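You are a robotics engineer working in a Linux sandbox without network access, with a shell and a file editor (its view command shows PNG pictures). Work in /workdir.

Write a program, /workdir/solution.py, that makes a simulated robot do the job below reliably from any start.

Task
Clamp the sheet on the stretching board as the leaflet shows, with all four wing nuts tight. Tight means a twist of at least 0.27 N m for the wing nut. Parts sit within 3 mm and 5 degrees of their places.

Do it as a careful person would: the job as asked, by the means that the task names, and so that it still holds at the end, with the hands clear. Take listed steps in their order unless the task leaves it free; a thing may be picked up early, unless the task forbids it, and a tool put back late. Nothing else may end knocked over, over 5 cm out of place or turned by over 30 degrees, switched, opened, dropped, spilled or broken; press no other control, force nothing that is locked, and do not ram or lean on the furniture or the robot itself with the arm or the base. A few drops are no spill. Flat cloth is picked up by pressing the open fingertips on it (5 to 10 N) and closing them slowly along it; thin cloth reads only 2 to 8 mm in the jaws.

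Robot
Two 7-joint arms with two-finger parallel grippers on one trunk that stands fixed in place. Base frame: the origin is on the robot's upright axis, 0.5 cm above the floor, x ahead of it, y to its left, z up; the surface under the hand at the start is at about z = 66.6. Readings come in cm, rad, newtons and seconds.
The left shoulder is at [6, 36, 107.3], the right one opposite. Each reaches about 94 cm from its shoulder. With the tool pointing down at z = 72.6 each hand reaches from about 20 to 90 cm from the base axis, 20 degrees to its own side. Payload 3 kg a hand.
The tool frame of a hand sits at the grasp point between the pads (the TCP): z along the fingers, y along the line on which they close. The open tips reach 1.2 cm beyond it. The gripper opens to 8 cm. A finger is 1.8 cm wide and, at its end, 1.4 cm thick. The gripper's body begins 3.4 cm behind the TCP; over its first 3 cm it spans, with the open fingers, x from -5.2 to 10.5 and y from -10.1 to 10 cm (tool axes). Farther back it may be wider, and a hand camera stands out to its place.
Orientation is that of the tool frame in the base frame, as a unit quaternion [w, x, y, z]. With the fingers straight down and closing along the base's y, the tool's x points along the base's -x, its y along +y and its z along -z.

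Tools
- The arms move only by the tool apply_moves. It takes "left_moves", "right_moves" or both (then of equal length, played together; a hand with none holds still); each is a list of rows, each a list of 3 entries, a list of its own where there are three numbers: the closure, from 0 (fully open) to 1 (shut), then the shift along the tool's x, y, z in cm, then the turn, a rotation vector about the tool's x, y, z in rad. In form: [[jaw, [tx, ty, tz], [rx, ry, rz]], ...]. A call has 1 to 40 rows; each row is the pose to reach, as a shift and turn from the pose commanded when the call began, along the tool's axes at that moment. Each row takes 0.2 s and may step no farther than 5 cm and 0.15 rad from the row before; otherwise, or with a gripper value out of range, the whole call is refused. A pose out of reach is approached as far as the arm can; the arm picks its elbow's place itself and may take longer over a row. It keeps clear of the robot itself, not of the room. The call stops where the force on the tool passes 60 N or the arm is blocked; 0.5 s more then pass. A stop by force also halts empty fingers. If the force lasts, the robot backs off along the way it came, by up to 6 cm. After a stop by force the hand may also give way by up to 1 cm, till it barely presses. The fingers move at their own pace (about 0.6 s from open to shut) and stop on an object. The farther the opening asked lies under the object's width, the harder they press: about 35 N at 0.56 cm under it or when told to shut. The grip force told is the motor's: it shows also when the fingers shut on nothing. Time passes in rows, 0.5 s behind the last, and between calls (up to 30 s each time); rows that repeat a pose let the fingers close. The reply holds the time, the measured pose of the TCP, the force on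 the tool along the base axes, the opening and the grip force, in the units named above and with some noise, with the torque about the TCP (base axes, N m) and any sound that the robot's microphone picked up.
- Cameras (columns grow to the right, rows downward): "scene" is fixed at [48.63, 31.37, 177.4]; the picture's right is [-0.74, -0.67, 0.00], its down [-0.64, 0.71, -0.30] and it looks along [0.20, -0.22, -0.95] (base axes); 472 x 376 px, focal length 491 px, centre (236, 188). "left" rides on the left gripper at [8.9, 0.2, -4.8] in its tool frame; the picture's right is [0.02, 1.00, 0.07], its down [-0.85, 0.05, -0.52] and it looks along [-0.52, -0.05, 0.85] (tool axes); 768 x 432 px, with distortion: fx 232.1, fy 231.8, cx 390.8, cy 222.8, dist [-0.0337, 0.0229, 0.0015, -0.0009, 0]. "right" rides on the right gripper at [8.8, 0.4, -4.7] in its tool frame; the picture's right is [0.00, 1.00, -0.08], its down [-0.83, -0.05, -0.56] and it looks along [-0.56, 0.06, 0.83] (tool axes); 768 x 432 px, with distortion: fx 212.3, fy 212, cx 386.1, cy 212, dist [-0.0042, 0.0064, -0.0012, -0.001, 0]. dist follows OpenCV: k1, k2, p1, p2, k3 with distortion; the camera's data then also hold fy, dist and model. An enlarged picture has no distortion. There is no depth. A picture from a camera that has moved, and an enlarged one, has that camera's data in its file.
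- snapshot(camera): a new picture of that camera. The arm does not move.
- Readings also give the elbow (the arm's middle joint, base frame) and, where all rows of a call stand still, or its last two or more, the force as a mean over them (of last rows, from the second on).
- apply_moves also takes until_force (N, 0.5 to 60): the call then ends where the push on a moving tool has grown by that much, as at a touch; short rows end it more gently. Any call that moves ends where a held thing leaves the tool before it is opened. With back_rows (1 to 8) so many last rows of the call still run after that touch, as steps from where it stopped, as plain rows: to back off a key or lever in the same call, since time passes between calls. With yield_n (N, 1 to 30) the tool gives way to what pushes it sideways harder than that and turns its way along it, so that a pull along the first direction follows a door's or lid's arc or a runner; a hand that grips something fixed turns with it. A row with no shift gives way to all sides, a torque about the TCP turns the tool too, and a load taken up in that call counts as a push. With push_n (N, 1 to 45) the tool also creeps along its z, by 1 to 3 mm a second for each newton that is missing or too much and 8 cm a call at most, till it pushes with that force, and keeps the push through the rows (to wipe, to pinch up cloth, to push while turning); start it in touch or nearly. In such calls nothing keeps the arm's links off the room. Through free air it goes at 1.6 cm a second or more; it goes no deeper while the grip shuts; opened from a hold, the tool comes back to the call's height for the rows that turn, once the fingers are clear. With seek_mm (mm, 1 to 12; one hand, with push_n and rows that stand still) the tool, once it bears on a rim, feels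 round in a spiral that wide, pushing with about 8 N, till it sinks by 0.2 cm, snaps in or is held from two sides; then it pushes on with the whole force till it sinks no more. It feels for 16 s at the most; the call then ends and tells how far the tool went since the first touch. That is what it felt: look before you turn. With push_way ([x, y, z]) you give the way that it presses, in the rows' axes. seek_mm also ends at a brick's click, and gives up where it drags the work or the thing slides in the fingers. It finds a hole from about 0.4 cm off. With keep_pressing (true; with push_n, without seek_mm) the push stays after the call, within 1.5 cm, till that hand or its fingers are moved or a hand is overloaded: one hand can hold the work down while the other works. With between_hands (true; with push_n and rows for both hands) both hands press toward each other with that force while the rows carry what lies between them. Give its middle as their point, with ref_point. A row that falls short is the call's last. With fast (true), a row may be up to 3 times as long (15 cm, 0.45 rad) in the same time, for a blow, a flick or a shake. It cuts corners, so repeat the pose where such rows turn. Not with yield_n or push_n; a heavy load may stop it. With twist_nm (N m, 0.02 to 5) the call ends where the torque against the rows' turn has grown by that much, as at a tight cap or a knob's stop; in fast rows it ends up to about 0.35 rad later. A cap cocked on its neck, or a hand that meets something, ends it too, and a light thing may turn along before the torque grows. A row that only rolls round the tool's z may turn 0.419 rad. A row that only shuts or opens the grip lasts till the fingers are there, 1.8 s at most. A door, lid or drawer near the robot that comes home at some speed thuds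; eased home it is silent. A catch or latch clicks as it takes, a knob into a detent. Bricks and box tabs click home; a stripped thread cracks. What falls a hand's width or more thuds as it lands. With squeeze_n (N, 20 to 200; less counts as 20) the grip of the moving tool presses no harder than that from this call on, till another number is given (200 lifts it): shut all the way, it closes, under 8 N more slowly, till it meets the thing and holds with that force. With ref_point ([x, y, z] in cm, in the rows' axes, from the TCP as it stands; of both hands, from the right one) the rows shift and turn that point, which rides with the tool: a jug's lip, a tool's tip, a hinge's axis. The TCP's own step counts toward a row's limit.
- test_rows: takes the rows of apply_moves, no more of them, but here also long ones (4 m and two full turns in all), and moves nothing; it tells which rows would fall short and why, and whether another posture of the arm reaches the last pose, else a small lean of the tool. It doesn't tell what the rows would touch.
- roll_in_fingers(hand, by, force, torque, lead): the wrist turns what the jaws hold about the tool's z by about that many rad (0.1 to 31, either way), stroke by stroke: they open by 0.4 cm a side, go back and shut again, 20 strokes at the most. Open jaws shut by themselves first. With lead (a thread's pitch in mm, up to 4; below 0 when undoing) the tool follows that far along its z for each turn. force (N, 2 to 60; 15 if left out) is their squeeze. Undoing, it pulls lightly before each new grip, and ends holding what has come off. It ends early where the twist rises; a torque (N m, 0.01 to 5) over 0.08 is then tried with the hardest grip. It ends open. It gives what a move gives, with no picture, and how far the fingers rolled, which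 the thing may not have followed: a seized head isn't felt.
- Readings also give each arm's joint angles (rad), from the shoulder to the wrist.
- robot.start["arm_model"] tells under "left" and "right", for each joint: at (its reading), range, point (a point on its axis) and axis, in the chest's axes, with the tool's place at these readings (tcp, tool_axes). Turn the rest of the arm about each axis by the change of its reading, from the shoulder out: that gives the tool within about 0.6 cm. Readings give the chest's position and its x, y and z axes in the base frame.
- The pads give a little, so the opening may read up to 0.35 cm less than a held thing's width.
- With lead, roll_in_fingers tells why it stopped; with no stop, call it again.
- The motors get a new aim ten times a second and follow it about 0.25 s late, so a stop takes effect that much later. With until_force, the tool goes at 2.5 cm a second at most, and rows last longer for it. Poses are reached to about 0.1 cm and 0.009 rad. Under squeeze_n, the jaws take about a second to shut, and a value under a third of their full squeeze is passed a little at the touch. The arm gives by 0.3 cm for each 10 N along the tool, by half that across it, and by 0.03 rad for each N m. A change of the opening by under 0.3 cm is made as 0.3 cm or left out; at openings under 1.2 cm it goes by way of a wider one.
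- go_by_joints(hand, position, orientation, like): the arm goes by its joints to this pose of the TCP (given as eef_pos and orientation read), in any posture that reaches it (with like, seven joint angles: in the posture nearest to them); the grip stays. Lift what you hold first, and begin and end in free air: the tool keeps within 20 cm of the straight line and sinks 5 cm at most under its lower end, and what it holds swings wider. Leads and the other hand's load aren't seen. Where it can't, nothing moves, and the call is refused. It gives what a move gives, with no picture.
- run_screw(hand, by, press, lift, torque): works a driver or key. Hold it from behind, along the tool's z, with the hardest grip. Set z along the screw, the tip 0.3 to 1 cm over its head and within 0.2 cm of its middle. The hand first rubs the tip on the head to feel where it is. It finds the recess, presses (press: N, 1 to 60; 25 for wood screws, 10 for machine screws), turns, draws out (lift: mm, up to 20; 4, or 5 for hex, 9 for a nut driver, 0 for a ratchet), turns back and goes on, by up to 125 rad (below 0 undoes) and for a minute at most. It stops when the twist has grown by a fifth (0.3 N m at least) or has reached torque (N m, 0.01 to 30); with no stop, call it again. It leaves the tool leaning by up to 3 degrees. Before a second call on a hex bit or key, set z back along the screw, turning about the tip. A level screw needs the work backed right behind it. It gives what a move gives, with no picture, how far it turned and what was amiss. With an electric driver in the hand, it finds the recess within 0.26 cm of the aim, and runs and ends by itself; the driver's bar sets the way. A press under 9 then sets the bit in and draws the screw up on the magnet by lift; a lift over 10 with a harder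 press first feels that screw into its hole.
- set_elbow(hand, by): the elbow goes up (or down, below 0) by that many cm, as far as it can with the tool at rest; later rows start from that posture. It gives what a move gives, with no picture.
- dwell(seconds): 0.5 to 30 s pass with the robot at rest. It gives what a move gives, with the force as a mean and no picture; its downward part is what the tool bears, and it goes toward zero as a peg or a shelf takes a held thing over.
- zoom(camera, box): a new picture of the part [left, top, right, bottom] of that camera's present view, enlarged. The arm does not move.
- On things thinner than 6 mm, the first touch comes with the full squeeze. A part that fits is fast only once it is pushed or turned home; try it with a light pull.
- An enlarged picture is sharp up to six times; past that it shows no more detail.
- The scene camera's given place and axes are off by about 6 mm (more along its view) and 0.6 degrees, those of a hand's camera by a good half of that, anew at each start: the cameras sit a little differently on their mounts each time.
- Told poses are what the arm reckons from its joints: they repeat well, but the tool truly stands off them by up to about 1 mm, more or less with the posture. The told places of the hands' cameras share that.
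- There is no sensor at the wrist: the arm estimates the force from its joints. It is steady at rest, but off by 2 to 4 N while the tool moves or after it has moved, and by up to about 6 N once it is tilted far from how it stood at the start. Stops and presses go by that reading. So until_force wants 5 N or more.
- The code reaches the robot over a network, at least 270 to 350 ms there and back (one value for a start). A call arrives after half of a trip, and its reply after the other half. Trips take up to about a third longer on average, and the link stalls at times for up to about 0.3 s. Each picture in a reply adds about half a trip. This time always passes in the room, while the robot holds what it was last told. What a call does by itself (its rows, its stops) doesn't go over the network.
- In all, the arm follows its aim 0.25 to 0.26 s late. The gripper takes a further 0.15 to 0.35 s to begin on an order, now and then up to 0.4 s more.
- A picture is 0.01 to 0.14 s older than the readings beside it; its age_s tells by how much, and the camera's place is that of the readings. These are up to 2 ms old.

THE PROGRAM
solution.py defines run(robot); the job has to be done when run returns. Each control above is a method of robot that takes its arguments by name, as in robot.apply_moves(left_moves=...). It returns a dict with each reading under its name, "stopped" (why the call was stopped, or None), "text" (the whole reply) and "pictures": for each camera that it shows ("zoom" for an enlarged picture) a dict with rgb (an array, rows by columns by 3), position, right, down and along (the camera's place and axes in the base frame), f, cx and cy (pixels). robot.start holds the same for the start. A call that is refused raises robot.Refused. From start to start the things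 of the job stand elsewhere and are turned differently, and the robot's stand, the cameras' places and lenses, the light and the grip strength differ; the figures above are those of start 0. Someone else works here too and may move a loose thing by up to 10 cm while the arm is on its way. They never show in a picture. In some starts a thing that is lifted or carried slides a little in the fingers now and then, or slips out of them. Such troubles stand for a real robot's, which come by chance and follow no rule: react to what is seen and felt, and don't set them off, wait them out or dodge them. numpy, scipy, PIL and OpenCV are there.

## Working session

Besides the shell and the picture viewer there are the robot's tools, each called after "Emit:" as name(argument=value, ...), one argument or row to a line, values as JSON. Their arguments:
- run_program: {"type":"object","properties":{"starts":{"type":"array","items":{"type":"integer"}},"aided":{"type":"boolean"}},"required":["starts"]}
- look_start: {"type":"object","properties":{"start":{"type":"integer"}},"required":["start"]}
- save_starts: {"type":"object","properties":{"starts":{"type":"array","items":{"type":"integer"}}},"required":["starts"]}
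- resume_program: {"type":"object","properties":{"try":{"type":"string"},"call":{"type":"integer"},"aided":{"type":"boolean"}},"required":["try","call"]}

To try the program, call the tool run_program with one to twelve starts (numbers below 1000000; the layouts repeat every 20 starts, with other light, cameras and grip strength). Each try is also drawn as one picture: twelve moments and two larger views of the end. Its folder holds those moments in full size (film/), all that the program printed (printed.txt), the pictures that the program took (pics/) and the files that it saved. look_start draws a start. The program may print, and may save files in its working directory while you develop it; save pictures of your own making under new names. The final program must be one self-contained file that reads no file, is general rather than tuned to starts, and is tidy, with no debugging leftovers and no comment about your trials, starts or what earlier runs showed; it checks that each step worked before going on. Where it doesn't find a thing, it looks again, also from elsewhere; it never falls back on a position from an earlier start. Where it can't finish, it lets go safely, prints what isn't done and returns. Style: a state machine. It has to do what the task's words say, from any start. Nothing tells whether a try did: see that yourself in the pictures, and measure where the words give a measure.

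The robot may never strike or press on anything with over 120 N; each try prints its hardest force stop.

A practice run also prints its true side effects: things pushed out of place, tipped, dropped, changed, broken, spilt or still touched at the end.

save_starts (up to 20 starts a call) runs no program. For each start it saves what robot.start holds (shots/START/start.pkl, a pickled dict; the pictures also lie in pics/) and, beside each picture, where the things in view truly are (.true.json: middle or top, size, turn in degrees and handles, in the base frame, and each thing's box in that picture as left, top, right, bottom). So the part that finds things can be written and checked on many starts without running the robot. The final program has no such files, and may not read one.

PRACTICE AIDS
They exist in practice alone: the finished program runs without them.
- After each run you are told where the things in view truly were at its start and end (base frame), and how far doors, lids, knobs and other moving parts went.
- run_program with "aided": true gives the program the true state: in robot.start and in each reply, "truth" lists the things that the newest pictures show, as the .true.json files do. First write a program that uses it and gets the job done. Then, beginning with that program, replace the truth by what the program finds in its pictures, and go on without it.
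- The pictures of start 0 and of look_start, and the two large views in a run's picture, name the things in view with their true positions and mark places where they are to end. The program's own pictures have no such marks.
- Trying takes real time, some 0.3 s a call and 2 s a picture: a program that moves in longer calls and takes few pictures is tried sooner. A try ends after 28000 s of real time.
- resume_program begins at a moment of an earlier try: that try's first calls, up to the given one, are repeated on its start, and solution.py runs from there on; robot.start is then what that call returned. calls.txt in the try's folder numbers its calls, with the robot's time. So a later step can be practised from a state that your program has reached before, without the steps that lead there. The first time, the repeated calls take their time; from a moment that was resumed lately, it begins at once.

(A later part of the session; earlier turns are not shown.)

```bash
cd /workdir && sed -n 1,420p src/h_job.py
```

```text
# ------------------------------------------------------------------ the job

TIGHT = 0.38  # N m, measured at rest: the 0.27 N m asked for, and a margin
STOP_TWIST = 0.75  # N m; while the wrist turns, the arm reckons up to some 0.3 N m more than there is
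HOLD_FORCE = 20.0  # N
MAX_TROUBLES = 30


class Job:
    """The state machine: each state is a method that returns the next state, or None at the end."""

    def __init__(self, robot):
        self.rig = Rig(robot)
        self.site = self.mover = self.planner = None
        self.first_views = []
        self.surveys = 0
        self.board_home = None  # where the board stood, while it is drawn nearer
        self.stud_heights = []
        self.hand = "right"  # the hand at work
        self.part = self.grasp = self.held = None  # the part in question, how to take it, and how it sits in the hand
        self.seat = self.stud = self.tops = None  # where it goes, and the measured tops of the studs there

    def run(self):
        state, troubles = self.find_board, 0
        for _ in range(400):
            if state is None or troubles > MAX_TROUBLES:
                break
            try:
                state = state()
            except Trouble as trouble:
                print(f"{state.__name__}: {trouble}")
                state, troubles = self.recover, troubles + 1
        self.finish()

    # ---- getting to know the workplace

    def find_board(self):
        rig, sightings = self.rig, []
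        heights = {hand: rig.pose(hand)[0][2] + 4 for hand in HANDS}
        outlooks = [(None, None)] + [(x, y) for y in (20, 36) for x in (42, 56)]
        for x, y in outlooks:
            for camera in HANDS + ("scene",):
                if x is not None and camera in HANDS:
                    rig.move(camera, np.array([x, 5 + y * SIDE[camera], heights[camera]]), tool_axes(0, -0.25), hold=2, opening=0)
                view = rig.picture(camera)
                self.first_views.append(view)
                sheet = spot_sheet(view)
                if sheet is not None:
                    sightings.append((view, sheet))
            sheet = locate_sheet(sightings)
            if sheet is not None:
                self.site = Site(sheet)
                self.site.trays, self.site.screens = find_surroundings(self.first_views, self.site)
                self.mover = Mover(rig, self.site)
                self.planner = Planner(self.mover)
                return self.calibrate
        return None

    def calibrate(self):
        """Find how the hand cameras truly sit, from the sheet's rim and the hand's own pads."""
        rig, site = self.rig, self.site
        views, pads = {hand: [] for hand in HANDS}, {}
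        for hand in HANDS:
            for yaw, pitch, roll, distance in ((0, -0.2, 0, 22), (1, 0.14, 0, 25), (0, 0.26, 0, 28), (-1, 0.14, 0, 25),
                                               (0, 0.2, 0.35 * SIDE[hand], 21)):
                axes = tool_axes(site.ahead / 2 - 0.2 * SIDE[hand] + yaw, pitch, roll)
                views[hand].append(self.mover.look_at_sheet(hand, axes, distance))
            sheet, fixes, support = fit_mounts(views, pads, site.sheet, rig.fix, (2.0, 1.0, 0.6, 0.3))
            if np.median(support[hand]) < 0.8 or abs(np.log(sheet[4] / sheet[5] * SHEET[1] / SHEET[0])) > 0.04:
                raise Trouble("the sheet's rim doesn't show clearly")
            site.sheet = sheet
            rig.fix.update(fixes)
            axes = tool_axes(-0.3 * SIDE[hand])
            self.mover.travel(hand, within_reach(hand, site.middle + 4.8 * UP + 7 * axes[:, 0], axes), axes, opening=0, hold=3)
            place, axes = rig.pose(hand)
            view = rig.picture(hand, place + box([-1, 1], [-1.5, 1.5], [-1, 1.5]) @ axes.T)
            view.free[:] = 1
            pads[hand] = (view, *rig.tool_in(hand, view))
            site.sheet, fixes, _ = fit_mounts(views, pads, site.sheet, rig.fix, (0.5, 0.25, 0.1))
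            rig.fix.update(fixes)
        site.kit = Kit(site.wide(), site.wide())
        self.measure_studs(hand, [max(range(4), key=lambda i: reach_left(hand, site.stud(i)))])
        return self.survey

    def measure_studs(self, hand, studs, yaw=None):
        site = self.site
        self.tops = [self.mover.measure_stud(hand, index, yaw) for index in studs]
        self.stud_heights += [top[2] - site.sheet[2] for top in self.tops]
        site.kit = Kit(site.wide(), site.kit.high * np.median(self.stud_heights) / site.kit.studs[2])

    def survey(self):
        """Look over the whole table, each time from slightly different places."""
        site = self.site
        shift = heading(2.4 * self.surveys) * min(self.surveys, 2) * 2.5
        self.surveys += 1
        hands = sorted(HANDS, key=lambda hand: hand in self.mover.parked)
        views = [view for hand in hands for view in self.mover.survey_views(hand, shift)]
        over_board, _ = self.mover.track_board(hands[1])
        site.trays, screens = find_surroundings(views, site)
        site.screens.update(screens)
        site.room = room_in_front(views, site)
        for view in views:
            view.mask_out(site.leaflet_face())
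        site.loose = find_bars(views, site)
        if self.seat is not None and self.seat not in site.seated:
            hanging = bar_on_studs(over_board, site, self.seat)
            if hanging and sum(bar.kind == hanging.kind for bar in site.bars()) < 2:
                site.loose = [bar for bar in site.loose if not overlap_bars(bar, hanging)] + [hanging]
        site.loose += [nut for nut in find_nuts(views, site)
                       if all(norm(flat(nut.place - site.stud(i))) > 1.8 for i in site.capped)]
        return self.choose

    def choose(self):
        """Pick the next piece of work, in the leaflet's order."""
        site = self.site
        if self.board_home is None and self.shortfall(0.0) > 0:
            return self.draw_board
        seats = [seat for seat in SEATS if seat not in site.seated]
        if seats:
            return self.plan_bar([seat for seat in seats if seat[0] == seats[0][0]])
        if site.capped - site.tight:
            self.stud = min(site.capped - site.tight)
            return self.return_to_nut
        if self.board_home is not None and self.shortfall(-norm(flat(self.board_home - site.middle))) <= 0:
            return self.return_board
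        if len(site.tight) == 4:
            return None
        self.stud = min(set(range(4)) - site.tight, key=lambda i: reach_left(nearer_hand(site.stud(i)), site.stud(i)))
        if not site.nuts():
            raise Trouble("no loose wing nut is in sight")
        self.part = min(site.nuts(), key=lambda nut: norm(nut.place - site.stud(self.stud)) + norm(nut.place - site.middle)
                        + 25 * len(self.planner.failures_near(nut.place)))
        return self.plan_nut

    # ---- a board that stands too far away

    def shortfall(self, drawn):
        """By how much the arms miss the farthest unfinished stud once the board is drawn that much nearer."""
        tops = [self.site.stud(i) - heading(self.site.ahead) * drawn for i in set(range(4)) - self.site.tight]
        return max([0.5 - reach_left(nearer_hand(top), top) for top in tops], default=0.0)

    def draw_board(self):
        site = self.site
        way = next((d for d in np.arange(2.0, 20.0, 0.5) if self.shortfall(d) < -1.5), 20.0)
        way = min(way, site.room - 5.0)
        if way < 1.0:
            raise Trouble("the far studs are out of reach, with no room to draw the board nearer")
        home = site.middle.copy()
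        self.slide_board(-heading(site.ahead) * way)
        self.board_home = home
        return self.survey

    def return_board(self):
        self.slide_board(flat(self.board_home - self.site.middle))
        self.board_home = None
        return self.survey if len(self.site.tight) < 4 else None

    def slide_board(self, shift):
        """Slide the board along the table, each hand holding one of its near studs."""
        rig, site, mover = self.rig, self.site, self.mover
        mover.track_board(self.hand)
        goal = site.middle + shift
        near = sorted((site.stud(i) for i in range(4)), key=lambda top: top @ heading(site.ahead))[:2]
        grips = dict(zip(HANDS, sorted(near, key=lambda top: -top[1])))
        for hand in sorted(HANDS, key=lambda hand: hand in mover.parked):
            axes = tool_axes(site.ahead - SIDE[hand] * np.pi / 2)
            mover.fly(hand, grips[hand] + UP * (TIP + 1.5), axes, opening=2.5)
        for hand, top in grips.items():
            low = top[2] + TIP - 0.7 * site.kit.high
            if rig.touch_down(hand, low, force=10, expected=low + 0.25) > low + 0.25:
                raise Trouble("something is in the way beside a stud")
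        rig.play({hand: [(1.0, STILL, STILL)] * 2 for hand in HANDS}, squeeze_n=200)
        count = int(norm(shift) / 0.6) + 1
        stopped = rig.play({hand: [(1.0, rig.pose(hand)[1].T @ shift * (i + 1) / count, STILL) for i in range(count)]
                            for hand in HANDS})
        rig.play({hand: [(closure(2.5), -UP * rise, STILL) for rise in (0, 0, 2, 4, 6)] for hand in HANDS})
        site.sheet[:2] += np.mean([rig.pose(hand)[0] - top for hand, top in grips.items()], axis=0)[:2]
        mover.track_board(self.hand)
        if norm(site.middle - goal) > 1.5:
            raise Trouble(f"the board didn't come along ({stopped})")

    # ---- taking and putting down

    def take(self, squeeze):
        """Carry out self.grasp on self.part, after a last look at it."""
        rig, site, grasp = self.rig, self.site, self.grasp
        hand = self.hand = grasp.hand
        self.mover.travel(hand, grasp.place + 4 * UP, grasp.axes, opening=grasp.opening, hold=2)
        view = rig.picture(hand, corners(site.kit.block(self.part)._replace(half=site.kit.size[self.part.kind] / 2 + 0.8)))
        seen, support = fit_part([view], site.kit, self.part, [0.1, 0.1, 0.1, 0.01, 0.01, 0.01], (0.3, 0.15))
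        if (support[0] < 0.4 or norm(seen.place - self.part.place) > 0.5) and len(self.planner.failures_near(grasp.place)) < 2:
            self.planner.failed.append(grasp)
            raise Trouble(f"the {self.part.kind} part is no longer where it was seen")
        rig.go(hand, grasp.place + 2 * UP, grasp.axes, step=1.0)
        lowest, highest = grasp.place[2] - (0.25 if self.part.axes[2, 2] < 0.5 else 0.0), grasp.place[2] + 0.35
        if rig.touch_down(hand, lowest, force=7, step=0.15, expected=highest) > highest:
            self.planner.failed.append(grasp)
            raise Trouble("a finger came down on something")
        if rig.set_jaws(hand, 0.0, squeeze_n=squeeze) < 0.2:
            self.planner.failed.append(grasp)
            raise Trouble("the jaws closed on nothing")
        self.held = relative(self.part, *rig.pose(hand))
        site.replace(self.part, None)
        rig.go(hand, grasp.place + 3 * UP, step=1.0)

    def let_go(self, nudge=None):
        """Open the jaws and rise; before rising, one finger may push the part a little in the direction `nudge`."""
        rig, width = self.rig, self.rig.width(self.hand)
        rig.set_jaws(self.hand, width + 1.3)
        self.held = None
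        if nudge is not None:
            rig.move(self.hand, rig.pose(self.hand)[0] + nudge * ((rig.width(self.hand) - width) / 2 + 0.1), step=0.15)
        rig.rise(self.hand, 4.0)

    def put_down(self):
        """Rest the held part on the board, to be taken afresh from there."""
        rig, hand = self.rig, self.hand
        place, axes = self.planner.put_down(hand, self.held)
        self.mover.travel(hand, place + 4 * UP, axes, held=self.held)
        rig.go(hand, place + 1.2 * UP, axes, step=1.0)
        rig.touch_down(hand, place[2] - 0.1, step=0.15)
        part = absolute(self.held, *rig.pose(hand))
        self.let_go()
        self.site.replace(None, part)
        return self.choose if part.kind == "nut" else self.survey

    # ---- the bars

    def plan_bar(self, seats):
        site, planner = self.site, self.planner
        pairs = [(bar, seat) for bar in site.loose for seat in seats if bar.kind == seat[0]]
        if not pairs:
            raise Trouble(f"no loose {seats[0][0]} bar is in sight")
        pairs.sort(key=lambda pair: norm(pair[0].place - site.bar_in(pair[1]).place)
                   + 10 * len(planner.failures_near(pair[0].place, 9.0)))
        for (self.part, self.seat), second in itertools.product(pairs, (False, True)):
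            hand = OTHER[nearer_hand(self.part.place)] if second else nearer_hand(self.part.place)
            seating = planner.seating(self.seat, hand)
            if seating and (not second or norm(self.part.place - site.middle) < 15):
                self.grasp = planner.bar_grasp(self.part, hand, seating[1])
                if self.grasp:
                    self.stud = seating[0]
                    return self.fetch_bar
        self.part = pairs[0][0]
        length = site.kit.size[self.part.kind][0]
        from_ends = length * np.array([0.5, 0.35, 0.65, 0.25, 0.75, 0.17, 0.83])
        self.grasp = planner.bar_grasp(self.part, nearer_hand(self.part.place), from_ends, (0.0, -0.2, -0.36, 0.3, 0.55, 0.75))
        return self.relay_bar if self.grasp else self.part_bars

    def relay_bar(self):
        """Bring a bar that can't be seated in one go to the middle of the board."""
        self.take(200)
        return self.put_down

    def part_bars(self):
        """Push the bar away from its neighbour with the edge of the shut fingertips, to make room for a finger."""
        rig, kit, bar = self.rig, self.site.kit, self.part
        hand = self.hand = nearer_hand(bar.place)
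        others = [part for part in self.site.loose if part.kind != "nut" and part is not bar]
        other = min(others, key=lambda part: norm(part.place - bar.place), default=None)
        if other is None or abs((bar.place - other.place) @ other.axes[:, 1]) > kit.bar_width + 3:
            self.planner.give_up_on(bar)
            raise Trouble(f"there is no way to take hold of a {bar.kind} bar")
        away = unit(flat(bar.axes[:, 1])) * np.sign((bar.place - other.place) @ bar.axes[:, 1])
        gap = abs((bar.place - other.place) @ other.axes[:, 1]) - kit.bar_width
        axes = tool_axes(bearing(away), 0.6)
        if not can_reach(hand, bar.place, axes):
            axes = tool_axes(bearing(-away), 0.6)
        edge = bar.place - away * (kit.bar_width + gap) / 2 + UP * kit.bar_height
        place = edge - axes @ [-0.9, 0, TIP]
        self.mover.travel(hand, place + 1.5 * UP, axes, opening=0.0)
        rig.touch_down(hand, place[2] - 0.6)
        rig.move(hand, rig.pose(hand)[0] + away * (3.0 - gap), step=0.3, until_force=15)
        rig.rise(hand, 4.0)
        return self.survey

    def fetch_bar(self):
        site, hand = self.site, self.grasp.hand
        self.mover.track_board(hand)
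        self.measure_studs(hand, self.stud, bearing(site.stud(self.stud[1]) - site.stud(self.stud[0])))
        self.take(200)
        if abs(self.rig.width(hand) - site.kit.bar_width) > 0.5:
            raise Trouble("the bar sits askew in the jaws")
        if self.held.axes[0, 0] > 0:
            self.held = end_for_end(self.held)
        return self.seat_bar

    def see_held_bar(self, spread, slides=(0.0,)):
        """Measure how the bar sits in the jaws; gives where it is."""
        rig, hand = self.rig, self.hand
        place, axes = rig.pose(hand)
        view = rig.picture(hand, place + box([0, 10], [-2, 2], [0, 1]) @ axes.T)
        tool = rig.tool_in(hand, view)
        guesses = [absolute(self.held._replace(place=self.held.place + [slide, 0, 0]), *tool) for slide in slides]
        fits = [fit_part([view], self.site.kit, guess, spread, (0.4, 0.15, 0.06, 0.03), pivot=tool[0]) for guess in guesses]
        bar, support = max(fits, key=lambda fit: fit[1][0] - 0.03 * norm(fit[0].place - guesses[0].place))
        if support[0] < 0.4:
            raise Trouble("the bar doesn't show in the jaws")
        self.held = relative(bar, *tool)
        return bar

    def seat_bar(self):
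        """Lower the bar over both studs; an end that lands on its stud is tried again a little to the side."""
        rig, site, kit, hand = self.rig, self.site, self.site.kit, self.hand
        near, far = self.tops
        lap = kit.bar_height / 2 if self.held.kind == "long" else 0.0
        top = (near[2] + far[2]) / 2
        along = unit(flat(far - near))
        across = np.cross(UP, along)
        both = iter([(0, 0), (0.15, 0), (-0.15, 0), (0, 0.15), (0, -0.15), (0.3, 0), (-0.3, 0), (0.15, 0.15), (-0.15, -0.15)])
        single = iter([0.14, -0.28, 0.42, -0.56, 0.7, -0.84])
        common, sideways, measure = (0, 0), np.zeros(2), True
        while True:
            ends = [at_height(end, top - lap) + along * common[0] + across * (common[1] + s) for end, s in zip(self.tops, sideways)]
            middle, axes = np.mean(ends, axis=0), turn(UP * bearing(ends[1] - ends[0]))
            if measure:
                over_sheet = middle + 1.8 * UP + 2.5 * along + 5 * unit(flat(site.middle - middle))
                place, tool = tool_for(self.held, over_sheet + UP * lap, axes)
                self.mover.travel(hand, within_reach(hand, place, tool), tool, held=self.held, hold=2)
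                self.see_held_bar([0.5, 0.1, 0.2, 0.01, 0.05, 0.02], (0.0, -0.7, 0.7, -1.4, 1.4))
                rig.go(hand, *tool_for(self.held, middle + (1.0 + lap) * UP, axes))
            place, tool = tool_for(self.held, middle, axes)
            rig.go(hand, place + 0.4 * UP, tool, within=0.05, hold=1, step=0.5)
            rig.touch_down(hand, place[2] - 0.6, force=8, step=0.08)
            bar = self.see_held_bar([0.03, 0.01, 0.05, 0.003, 0.05, 0.002])
            sunk = np.array([end[2] - (bar.place + bar.axes[:, 0] * ((end - middle) @ along))[2] > 0.3 for end in ends])
            if sunk.all():
                break
            rig.go(hand, rig.pose(hand)[0] + (1.6 + lap) * UP, step=0.4)
            change = next(single if sunk.any() else both, None)
            if change is None:
                raise Trouble("the bar's holes don't find the studs")
            measure = change == (0, 0)
            if sunk.any():
                sideways[~sunk] += change
            else:
                common = change
        self.lower_bar(at_height(place, place[2] - (top - lap - site.sheet[2])), tool)
        self.let_go(nudge=self.outward())
        return self.check_bar

    def outward(self):
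        return unit(flat(self.site.bar_in(self.seat).place - self.site.middle))

    def lower_bar(self, rest, tool):
        """Slide the bar down its studs, keeping it outward so that the shoulders of the laps pass one another."""
        rig, hand = self.rig, self.hand
        for force, out, twist in ((8, 0.1, 0.0), (8, 0.25, 0.012), (10, 0.25, -0.012), (16, 0.1, 0.0)):
            rig.move(hand, at_height(rest + self.outward() * out, rig.height(hand) + 0.1), turn(UP * twist) @ tool)
            if rig.touch_down(hand, rest[2] - 0.15, force=force, step=0.12) < rest[2] + 0.2:
                break

    def check_bar(self):
        site = self.site
        site.seated.add(self.seat)
        try:
            view, support = self.mover.track_board(self.hand)
        finally:
            site.seated.discard(self.seat)
        bar = bar_on_studs(view, site, self.seat)
        if bar is None:
            raise Trouble("the bar isn't on its studs")
        rise = bar.place[2] - site.sheet[2] + abs(bar.axes[2, 0]) * site.kit.size[bar.kind][0] / 2
        if abs(rise) > 0.3 or support < 0.9 or bar.kind == "long":
            return self.press_bar
        site.seated.add(self.seat)
        return self.choose

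    def press_bar(self):
        """Press both ends of a bar that may hang on its studs, and feel whether they are down."""
        rig, site = self.rig, self.site
        a, b = (site.stud(i) for i in self.seat[1:])
        rest, rises = site.bar_top + TIP, []
        for share in (0.14, 0.86) * 3:
            place = at_height(a + share * (b - a), rest)
            hand = self.hand = self.hand if can_reach(self.hand, place, FINGERS_DOWN) else OTHER[self.hand]
            easy = bearing(place - shoulder(hand))
            self.mover.travel(hand, place + 2.2 * UP, tool_axes(easy + wrap(bearing(b - a) - easy, np.pi)), opening=0.0)
            if rig.touch_down(hand, rest - 0.8, force=10, step=0.15) > rest + 0.25:
                shift = rig.pose(hand)[1].T @ (self.outward() + unit(flat((a + b) / 2 - place)))
                rig.play({hand: [(1.0, 0.08 * step * shift, STILL) for step in (0, 0, 1, 2, 3, 4, 5, 5)]}, push_n=14)
            rises.append(rig.height(hand) - rest)
            rig.go(hand, place + 2.5 * UP)
            if len(rises) > 1 and np.abs(rises[-2:]).max() < 0.25:
                site.seated.add(self.seat)
                return self.choose
            if rises[-1] < -0.5:
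                break
        raise Trouble("the bar doesn't lie in its place")

    # ---- the wing nuts

    def plan_nut(self):
        """Take the nut: to its stud if it stands upright for the right hand, else to be stood up on the sheet."""
        site, wanted = self.site, self.planner.hand_for(self.stud)
        point = at_height(site.kit.middle(self.part), site.level(self.part.place) + 0.7)
        nut = self.mover.measure_nut(wanted if norm(point - site.middle) < 9 else nearer_hand(point), point)
        site.replace(self.part, nut)
        if nut is None:
            self.planner.give_up_on(self.part)
            raise Trouble("no wing nut is where one was seen")
        under = [i for i in range(4) if site.is_on_stud(nut, i)]
        if under:
            site.replace(nut, None)
            site.capped.update(under)
            return self.choose
        self.part, self.grasp = nut, self.planner.nut_grasp(nut, wanted)
        if self.grasp is None:
            self.planner.give_up_on(nut)
            raise Trouble("there is no way to take hold of a wing nut")
        held = relative(nut, self.grasp.place, self.grasp.axes)
        ready = is_upright(nut) and held.axes[2, 2] < -0.99 and abs(held.axes[1, 0]) > 0.9 and self.grasp.hand == wanted
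        if ready:
            self.mover.track_board(wanted)
            self.measure_studs(wanted, [self.stud])
        self.take(200 if ready else 25)
        return self.start_nut if ready else self.put_down
```

```bash
cd /workdir && sed -n 420,560p src/h_job.py; cat src/f_move.py
```

```text
    def hold_board(self):
        """Press on a bar with the free hand, since the board would turn on the table before a nut is tight."""
        rig, hand = self.rig, OTHER[self.hand]
        place, axes = self.planner.hold_spot(hand, rig.pose(self.hand)[0])
        self.mover.fly(hand, place + 1.5 * UP, axes, opening=0.0)
        rig.touch_down(hand, place[2] - 0.6, force=8, expected=place[2] + 0.3)
        rig.play({hand: [(1.0, STILL, STILL)] * 4}, push_n=HOLD_FORCE, keep_pressing=True)
        if abs(rig.height(hand) - place[2]) > 0.5:
            raise Trouble("the holding hand isn't on a bar")

    def start_nut(self):
        """Feel the nut onto the stud and give it its first half turn."""
        rig, kit, hand, top = self.rig, self.site.kit, self.hand, self.tops[0]
        axes = tool_axes(self.planner.stroke_start(hand, top))
        place = top - axes @ (self.held.place * [0.5, 0, 1])
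        self.mover.travel(hand, place + 1.5 * UP, axes, held=self.held)
        self.hold_board()
        view = rig.picture(hand, top + box([-2.2, 2.2], [-2.2, 2.2], [1, 3.5]))
        expected = absolute(self.held, *rig.tool_in(hand, view))
        nut, support = fit_part([view], kit, expected, [0.2, 0.1, 0.05, 0.2, 0.02, 0.1], (0.3, 0.15, 0.06), strength=leaving_brass)
        if abs(rig.width(hand) - kit.span) > 0.4 or support[0] < 0.5 or norm(nut.place - expected.place) > 0.35 or nut.axes[2, 2] < 0.985:
            return self.put_down
        rig.go(hand, place + 0.3 * UP, axes, step=0.5, within=0.1)
        if rig.touch_down(hand, place[2] - 0.95, force=7, step=0.08, expected=place[2] - 0.25) > place[2] - 0.25:
            rig.play({hand: [(1.0, STILL, STILL)] * 4}, push_n=8, seek_mm=3)
        if not 0.22 < place[2] - rig.height(hand) < 0.85:
            rig.rise(hand, 2.5, step=0.5)
            raise Trouble("the nut didn't go onto the stud")
        self.held = None
        self.site.capped.add(self.stud)
        rig.spin(hand, np.pi, 0.3, push_n=6, twist_nm=0.6)
        place, axes = rig.pose(hand)
        self.let_go()
        self.part = Part("nut", place, turn(UP * bearing(axes[:, 1])))
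        return self.turn_nut

    def see_nut_on_stud(self):
        site = self.site
        nut = self.mover.measure_nut(self.hand, site.stud(self.stud) + 0.2 * UP)
        if nut is None or not site.is_on_stud(nut, self.stud):
            site.capped.discard(self.stud)
            raise Trouble("the nut doesn't sit on its stud")
        return nut

    def return_to_nut(self):
        """Take up the work on a nut that is on its stud, but not tight."""
        hand = self.hand = self.planner.hand_for(self.stud)
        self.part = self.see_nut_on_stud()
        place = at_height(self.part.place, self.site.bar_top + TIP + 4)
        self.mover.travel(hand, place, tool_axes(self.planner.stroke_start(hand, place)))
        self.hold_board()
        return self.turn_nut

    def turn_nut(self):
        """Turn the nut by its hub, half a turn at a time, till the twist rises."""
        rig, kit, hand = self.rig, self.site.kit, self.hand
        place, opening = at_height(self.part.place, self.site.bar_top + TIP + 0.35), kit.span + 1.1
        start = self.planner.stroke_start(hand, place)
        axes = tool_axes(start - (start - bearing(self.part.axes[:, 0])) % np.pi)
        rig.go(hand, place + 3.5 * UP, axes, opening=opening)
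        rig.go(hand, place + 0.8 * UP, axes, step=1.0, within=0.1)
        if rig.touch_down(hand, place[2], force=8, expected=place[2] + 0.3) > place[2] + 0.3:
            raise Trouble("a finger came down on something beside the nut")
        for _ in range(32):
            if not 0.6 < rig.set_jaws(hand, 0.0, squeeze_n=200) / kit.wide < 1.9:
                raise Trouble("the jaws aren't on the nut's hub")
            stopped = rig.spin(hand, max(rig.yaw(hand) - (start - np.pi), 0.3), 0.25, twist_nm=STOP_TWIST)
            if stopped and "torque" not in stopped:
                raise Trouble(stopped)
            if stopped and self.held_twist(opening) > TIGHT:
                rig.rise(hand, 4.0)
                return self.check_nut
            if rig.yaw(hand) < start - np.pi + 0.1:
                rig.play({hand: [(closure(opening), STILL, -UP * np.pi * max(i, 0) / 8) for i in range(-1, 9)]})
        raise Trouble("the nut turns without getting tight")

    def held_twist(self, opening):
        """The twist that the nut holds at rest: turn on a little, and see the reading fall as the jaws open."""
        rig, hand = self.rig, self.hand
        rig.play({hand: [(1.0, STILL, UP * angle) for angle in (0.1, 0.2, 0.25, 0.25, 0.25)]})
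        loaded = rig.twist(hand)
        rig.set_jaws(hand, opening)
        return loaded - rig.twist(hand)

    def check_nut(self):
        if self.see_nut_on_stud().place[2] > self.site.bar_top + 0.3:
            raise Trouble("the nut is stuck above the bar")
        self.site.tight.add(self.stud)
        return self.choose

    # ---- when something goes wrong, and at the end

    def recover(self):
        """Free the hands, then look at everything again."""
        rig = self.rig
        lost_bar = self.held is not None and self.held.kind != "nut" and rig.width(self.hand) < 0.2
        if self.held is not None and rig.width(self.hand) > 0.2:
            try:
                self.put_down()
            except Trouble:
                rig.touch_down(self.hand, self.site.table + TIP, force=8, step=0.4)
        self.held = None
        for hand in HANDS:
            if self.site is not None and rig.pose(hand)[0][2] < self.site.table + 10:
                rig.set_jaws(hand, max(rig.width(hand) + 1.0, 2.5) if rig.jaw[hand] == 1.0 else rig.width(hand))
                rig.move(hand, at_height(rig.pose(hand)[0], self.site.table + 11), step=1.5)
            if self.site is not None:
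                rig.unwind(hand, [48, 36 * SIDE[hand], self.site.table + 30])
        return self.check_bar if lost_bar else self.survey if self.stud_heights else self.find_board

    def finish(self):
        if self.site is None:
            print("Not done: the stretching board wasn't found.")
            return
        for step in [self.recover] + [lambda hand=hand: self.mover.park(hand) for hand in HANDS]:
            try:
                step()
            except Trouble as trouble:
                print(f"While taking the hands away: {trouble}")
        bars, nuts = 4 - len(self.site.seated), 4 - len(self.site.tight)
        if bars or nuts:
            print(f"Not done: {bars} bars are not in place and {nuts} wing nuts are not tight.")
        elif self.board_home is not None:
            print("The sheet is clamped, but the board is not back in its place.")
        else:
            print("Done: all four bars are in place and all four wing nuts are tight.")


def run(robot):
    Job(robot).run()


# ------------------------------------------------------------------ getting about, and looking


def nearer_hand(point):
    return max(HANDS, key=lambda hand: reach_left(hand, point) - 100 * (not can_reach(hand, point, FINGERS_DOWN, -50)))


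class Mover:
    """Takes one hand at a time through free air, clear of everything known, while the other stands aside."""

    def __init__(self, rig, site):
        self.rig, self.site = rig, site
        self.parked = set()

    def clearance(self, poses, opening=8.0, held=None, **which):
        shape = [finger_balls(opening), BODY_BALLS]
        if held is not None:
            length, width, _ = self.site.kit.size[held.kind] / 2
            shape.append(balls(held.place + box(np.linspace(-length, length, 25), [-width, 0, width], [0]) @ held.axes.T, 0.2))
        return clearance(self.site.blocks(**which), np.vstack(shape), poses)

    def off_walls(self, hand, place, axes, gap):
        """The place, moved inward as far as the hand needs to keep that gap to the walls."""
        walls = [block for name, block in self.site.screens.items() if name != "leaflet"]
        for _ in range(3):
            place = place - [0, SIDE[hand] * max(gap - clearance(walls, BODY_BALLS, [(place, axes)])[0], 0.0), 0]
        return place

    def park(self, hand):
        if hand not in self.parked:
            side = SIDE[hand]
            place = np.array([42, side * max(44, side * self.site.middle[1] + 38), self.site.table + 27])
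            self.fly(hand, self.off_walls(hand, place, FINGERS_DOWN, 8.0), FINGERS_DOWN, within=4.0)
            self.parked.add(hand)

    def travel(self, hand, place, axes, **how):
        self.park(OTHER[hand])
        self.fly(hand, place, axes, **how)

    def fly(self, hand, place, axes, held=None, within=0.6, hold=0, opening=None):
        """Go up, across and down to the pose, by the lowest way that is clear."""
        self.parked.discard(hand)
        start, start_axes = self.rig.pose(hand)
        step = 3.5 if held is None else 2.5
        best, best_gap = None, -np.inf
        for lift, share in itertools.product((0, 2.5, 5, 9, 15), (None, 0.0, 1.0, 0.5)):
            first, last = (at_height(p, max(start[2], place[2]) + lift) for p in (start, place))
            stops = [(first, start_axes), (last, axes)]
            if share is not None:
                pivot = first + share * (last - first) - heading(self.site.ahead) * (8 if share == 0.5 else 0)
                stops[1:1] = [(pivot, start_axes), (pivot, axes)]
            way = [pose for a, b in zip(stops, stops[1:]) for pose in between(hand, a, b, step)]
            gap = min(self.clearance(way, max(self.rig.width(hand), opening or 0), held).min(),
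                      min(1.0 + reach_left(hand, *pose) if elbow_stays_in(hand, *pose) else 0.3 for pose in way))
            if gap > best_gap + 0.1:
                best, best_gap = between(hand, (start, start_axes), stops[0], 2.0) + way[:1] + way, gap
            if gap > 0.9:
                break
        stopped = self.rig.follow(hand, best + between(hand, best[-1], (place, axes), 2.0), hold, opening)
        if stopped:
            raise Trouble(stopped)
        here, here_axes = self.rig.pose(hand)
        if max(norm(here - place), 8 * norm(turn_vector(here_axes.T @ axes))) > within:
            self.rig.go(hand, place, axes, within, hold=hold)

    def look_from(self, hand, place, axes, around=None, opening=8.0):
        place = self.off_walls(hand, within_reach(hand, place, axes), axes, 2.0)
        self.travel(hand, place, axes, within=6.0, hold=2, opening=opening)
        return self.rig.picture(hand, around)

    def look_at_sheet(self, hand, axes, distance, margin=2.0):
        around = sheet_shape(self.site.sheet + [0, 0, 0, 0, margin, margin])[0]
        return self.look_from(hand, self.rig.view_place(hand, self.site.middle, axes, distance), axes, around)

    def look_twice(self, hand, around, distance, yaw=None):
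        """Two close views of the points, the second from a little to the side of the first."""
        target, (eye, _) = around.mean(axis=0), self.rig.mount(hand)
        yaw = bearing(target - shoulder(hand)) if yaw is None else yaw
        best, best_cost = None, np.inf
        for farther, swing, rise, aside in itertools.product((1, 1.3, 1.7), (0, 0.6, -0.6), (0.1, -0.1), (0, 4, -4)):
            axes = tool_axes(yaw + swing, -0.05)
            middle = self.rig.view_place(hand, target, axes, distance * farther, rise)
            poses = [(within_reach(hand, middle + axes[:, 1] * (aside + s), axes), axes) for s in (-4.5, 4.5)]
            sights = [(target - place) @ axes - eye for place, _ in poses]
            hidden = any(-sight[0] > 0.95 * sight[2] or not can_reach(hand, *pose) for sight, pose in zip(sights, poses))
            cost = max(1.2 - self.clearance(poses).min(), 0.0) + hidden
            if cost < best_cost:
                best, best_cost = poses, cost
            if cost == 0:
                break
        best.sort(key=lambda pose: norm(pose[0] - self.rig.pose(hand)[0]))
        return [self.look_from(hand, *pose, around) for pose in best]

    def survey_views(self, hand, shift):
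        """Wide views of that hand's half of the table; `shift` moves all of them."""
        site, side = self.site, SIDE[hand]
        toward = [unit(flat(x - site.middle)) for x in site.trays if side * (x[1] - site.middle[1]) > 0]
        yaw = bearing(toward[0]) - side * np.pi / 2 if toward else site.ahead
        axes = tool_axes(yaw, self.rig.downward_pitch(hand))
        centre = at_height(site.middle, site.table + 35) + shift - axes @ self.rig.mount(hand)[0]
        return [self.look_from(hand, centre + turn(UP * yaw) @ [ahead, side * out, 0], axes, opening=0.0)
                for ahead, out in ((-14, 38), (-4, 34), (-14, 18), (-4, 12))]

    def measure_stud(self, hand, index, yaw=None):
        site = self.site
        guess = site.stud(index)
        bare = site.kit.studs[2] - sum(index in seat[1:] for seat in site.seated) * site.kit.bar_height / 2
        for distance in (10.5, 13.0):
            views = self.look_twice(hand, guess + box([-1.4, 1.4], [-1.4, 1.4], [-1.6, 0.6]), distance, yaw)
            top, support = fit_outline(views, site.kit.stud, guess, [0.3] * 3, (0.35, 0.25, 0.15, 0.06, 0.03),
                                       wanted=lambda points: points[:, 2] > guess[2] - min(bare - 0.15, 1.5))
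            if min(support) > 0.55 and norm(top - guess) < 0.7:
                return top
        raise Trouble("a stud isn't where the sheet says it is")

    def measure_nut(self, hand, point):
        """The nut near the point; None if two pairs of views show none."""
        for half, distance, swing in ((3.5, 14.0, 0.0), (5.0, 17.0, 0.5)):
            yaw = bearing(point - shoulder(hand)) + swing * SIDE[hand]
            views = self.look_twice(hand, point + box([-half, half], [-half, half], [0]), distance, yaw)
            nut = fit_nut(views, self.site.kit, point)
            if nut is not None:
                return nut
        return None

    def track_board(self, hand):
        """See where the board is now; gives the view that showed it, and how much of the sheet's rim fits."""
        site, reaches = self.site, (1.5, 0.8, 0.35, 0.2, 0.12)
        for swing in (0.0, 0.5, -0.5):
            view = self.look_at_sheet(hand, tool_axes(site.ahead + swing, self.rig.downward_pitch(hand)), 27, 8.0)
            fits = [(*fit_board(view, site, site.sheet[[0, 1, 3]], these), view) for these in (reaches[2:], reaches)]
            if max(fit[1] for fit in fits) < 0.8:
                view = self.rig.picture(hand)
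                fits.append((*fit_board(view, site, search_board(view, site), reaches), view))
            x, support, view = max(fits, key=lambda fit: fit[1] + 0.06 * (fit is fits[0]))
            if support > 0.55:
                site.sheet[[0, 1, 3]] = x
                return view, support
        raise Trouble("the board isn't where it was")
```

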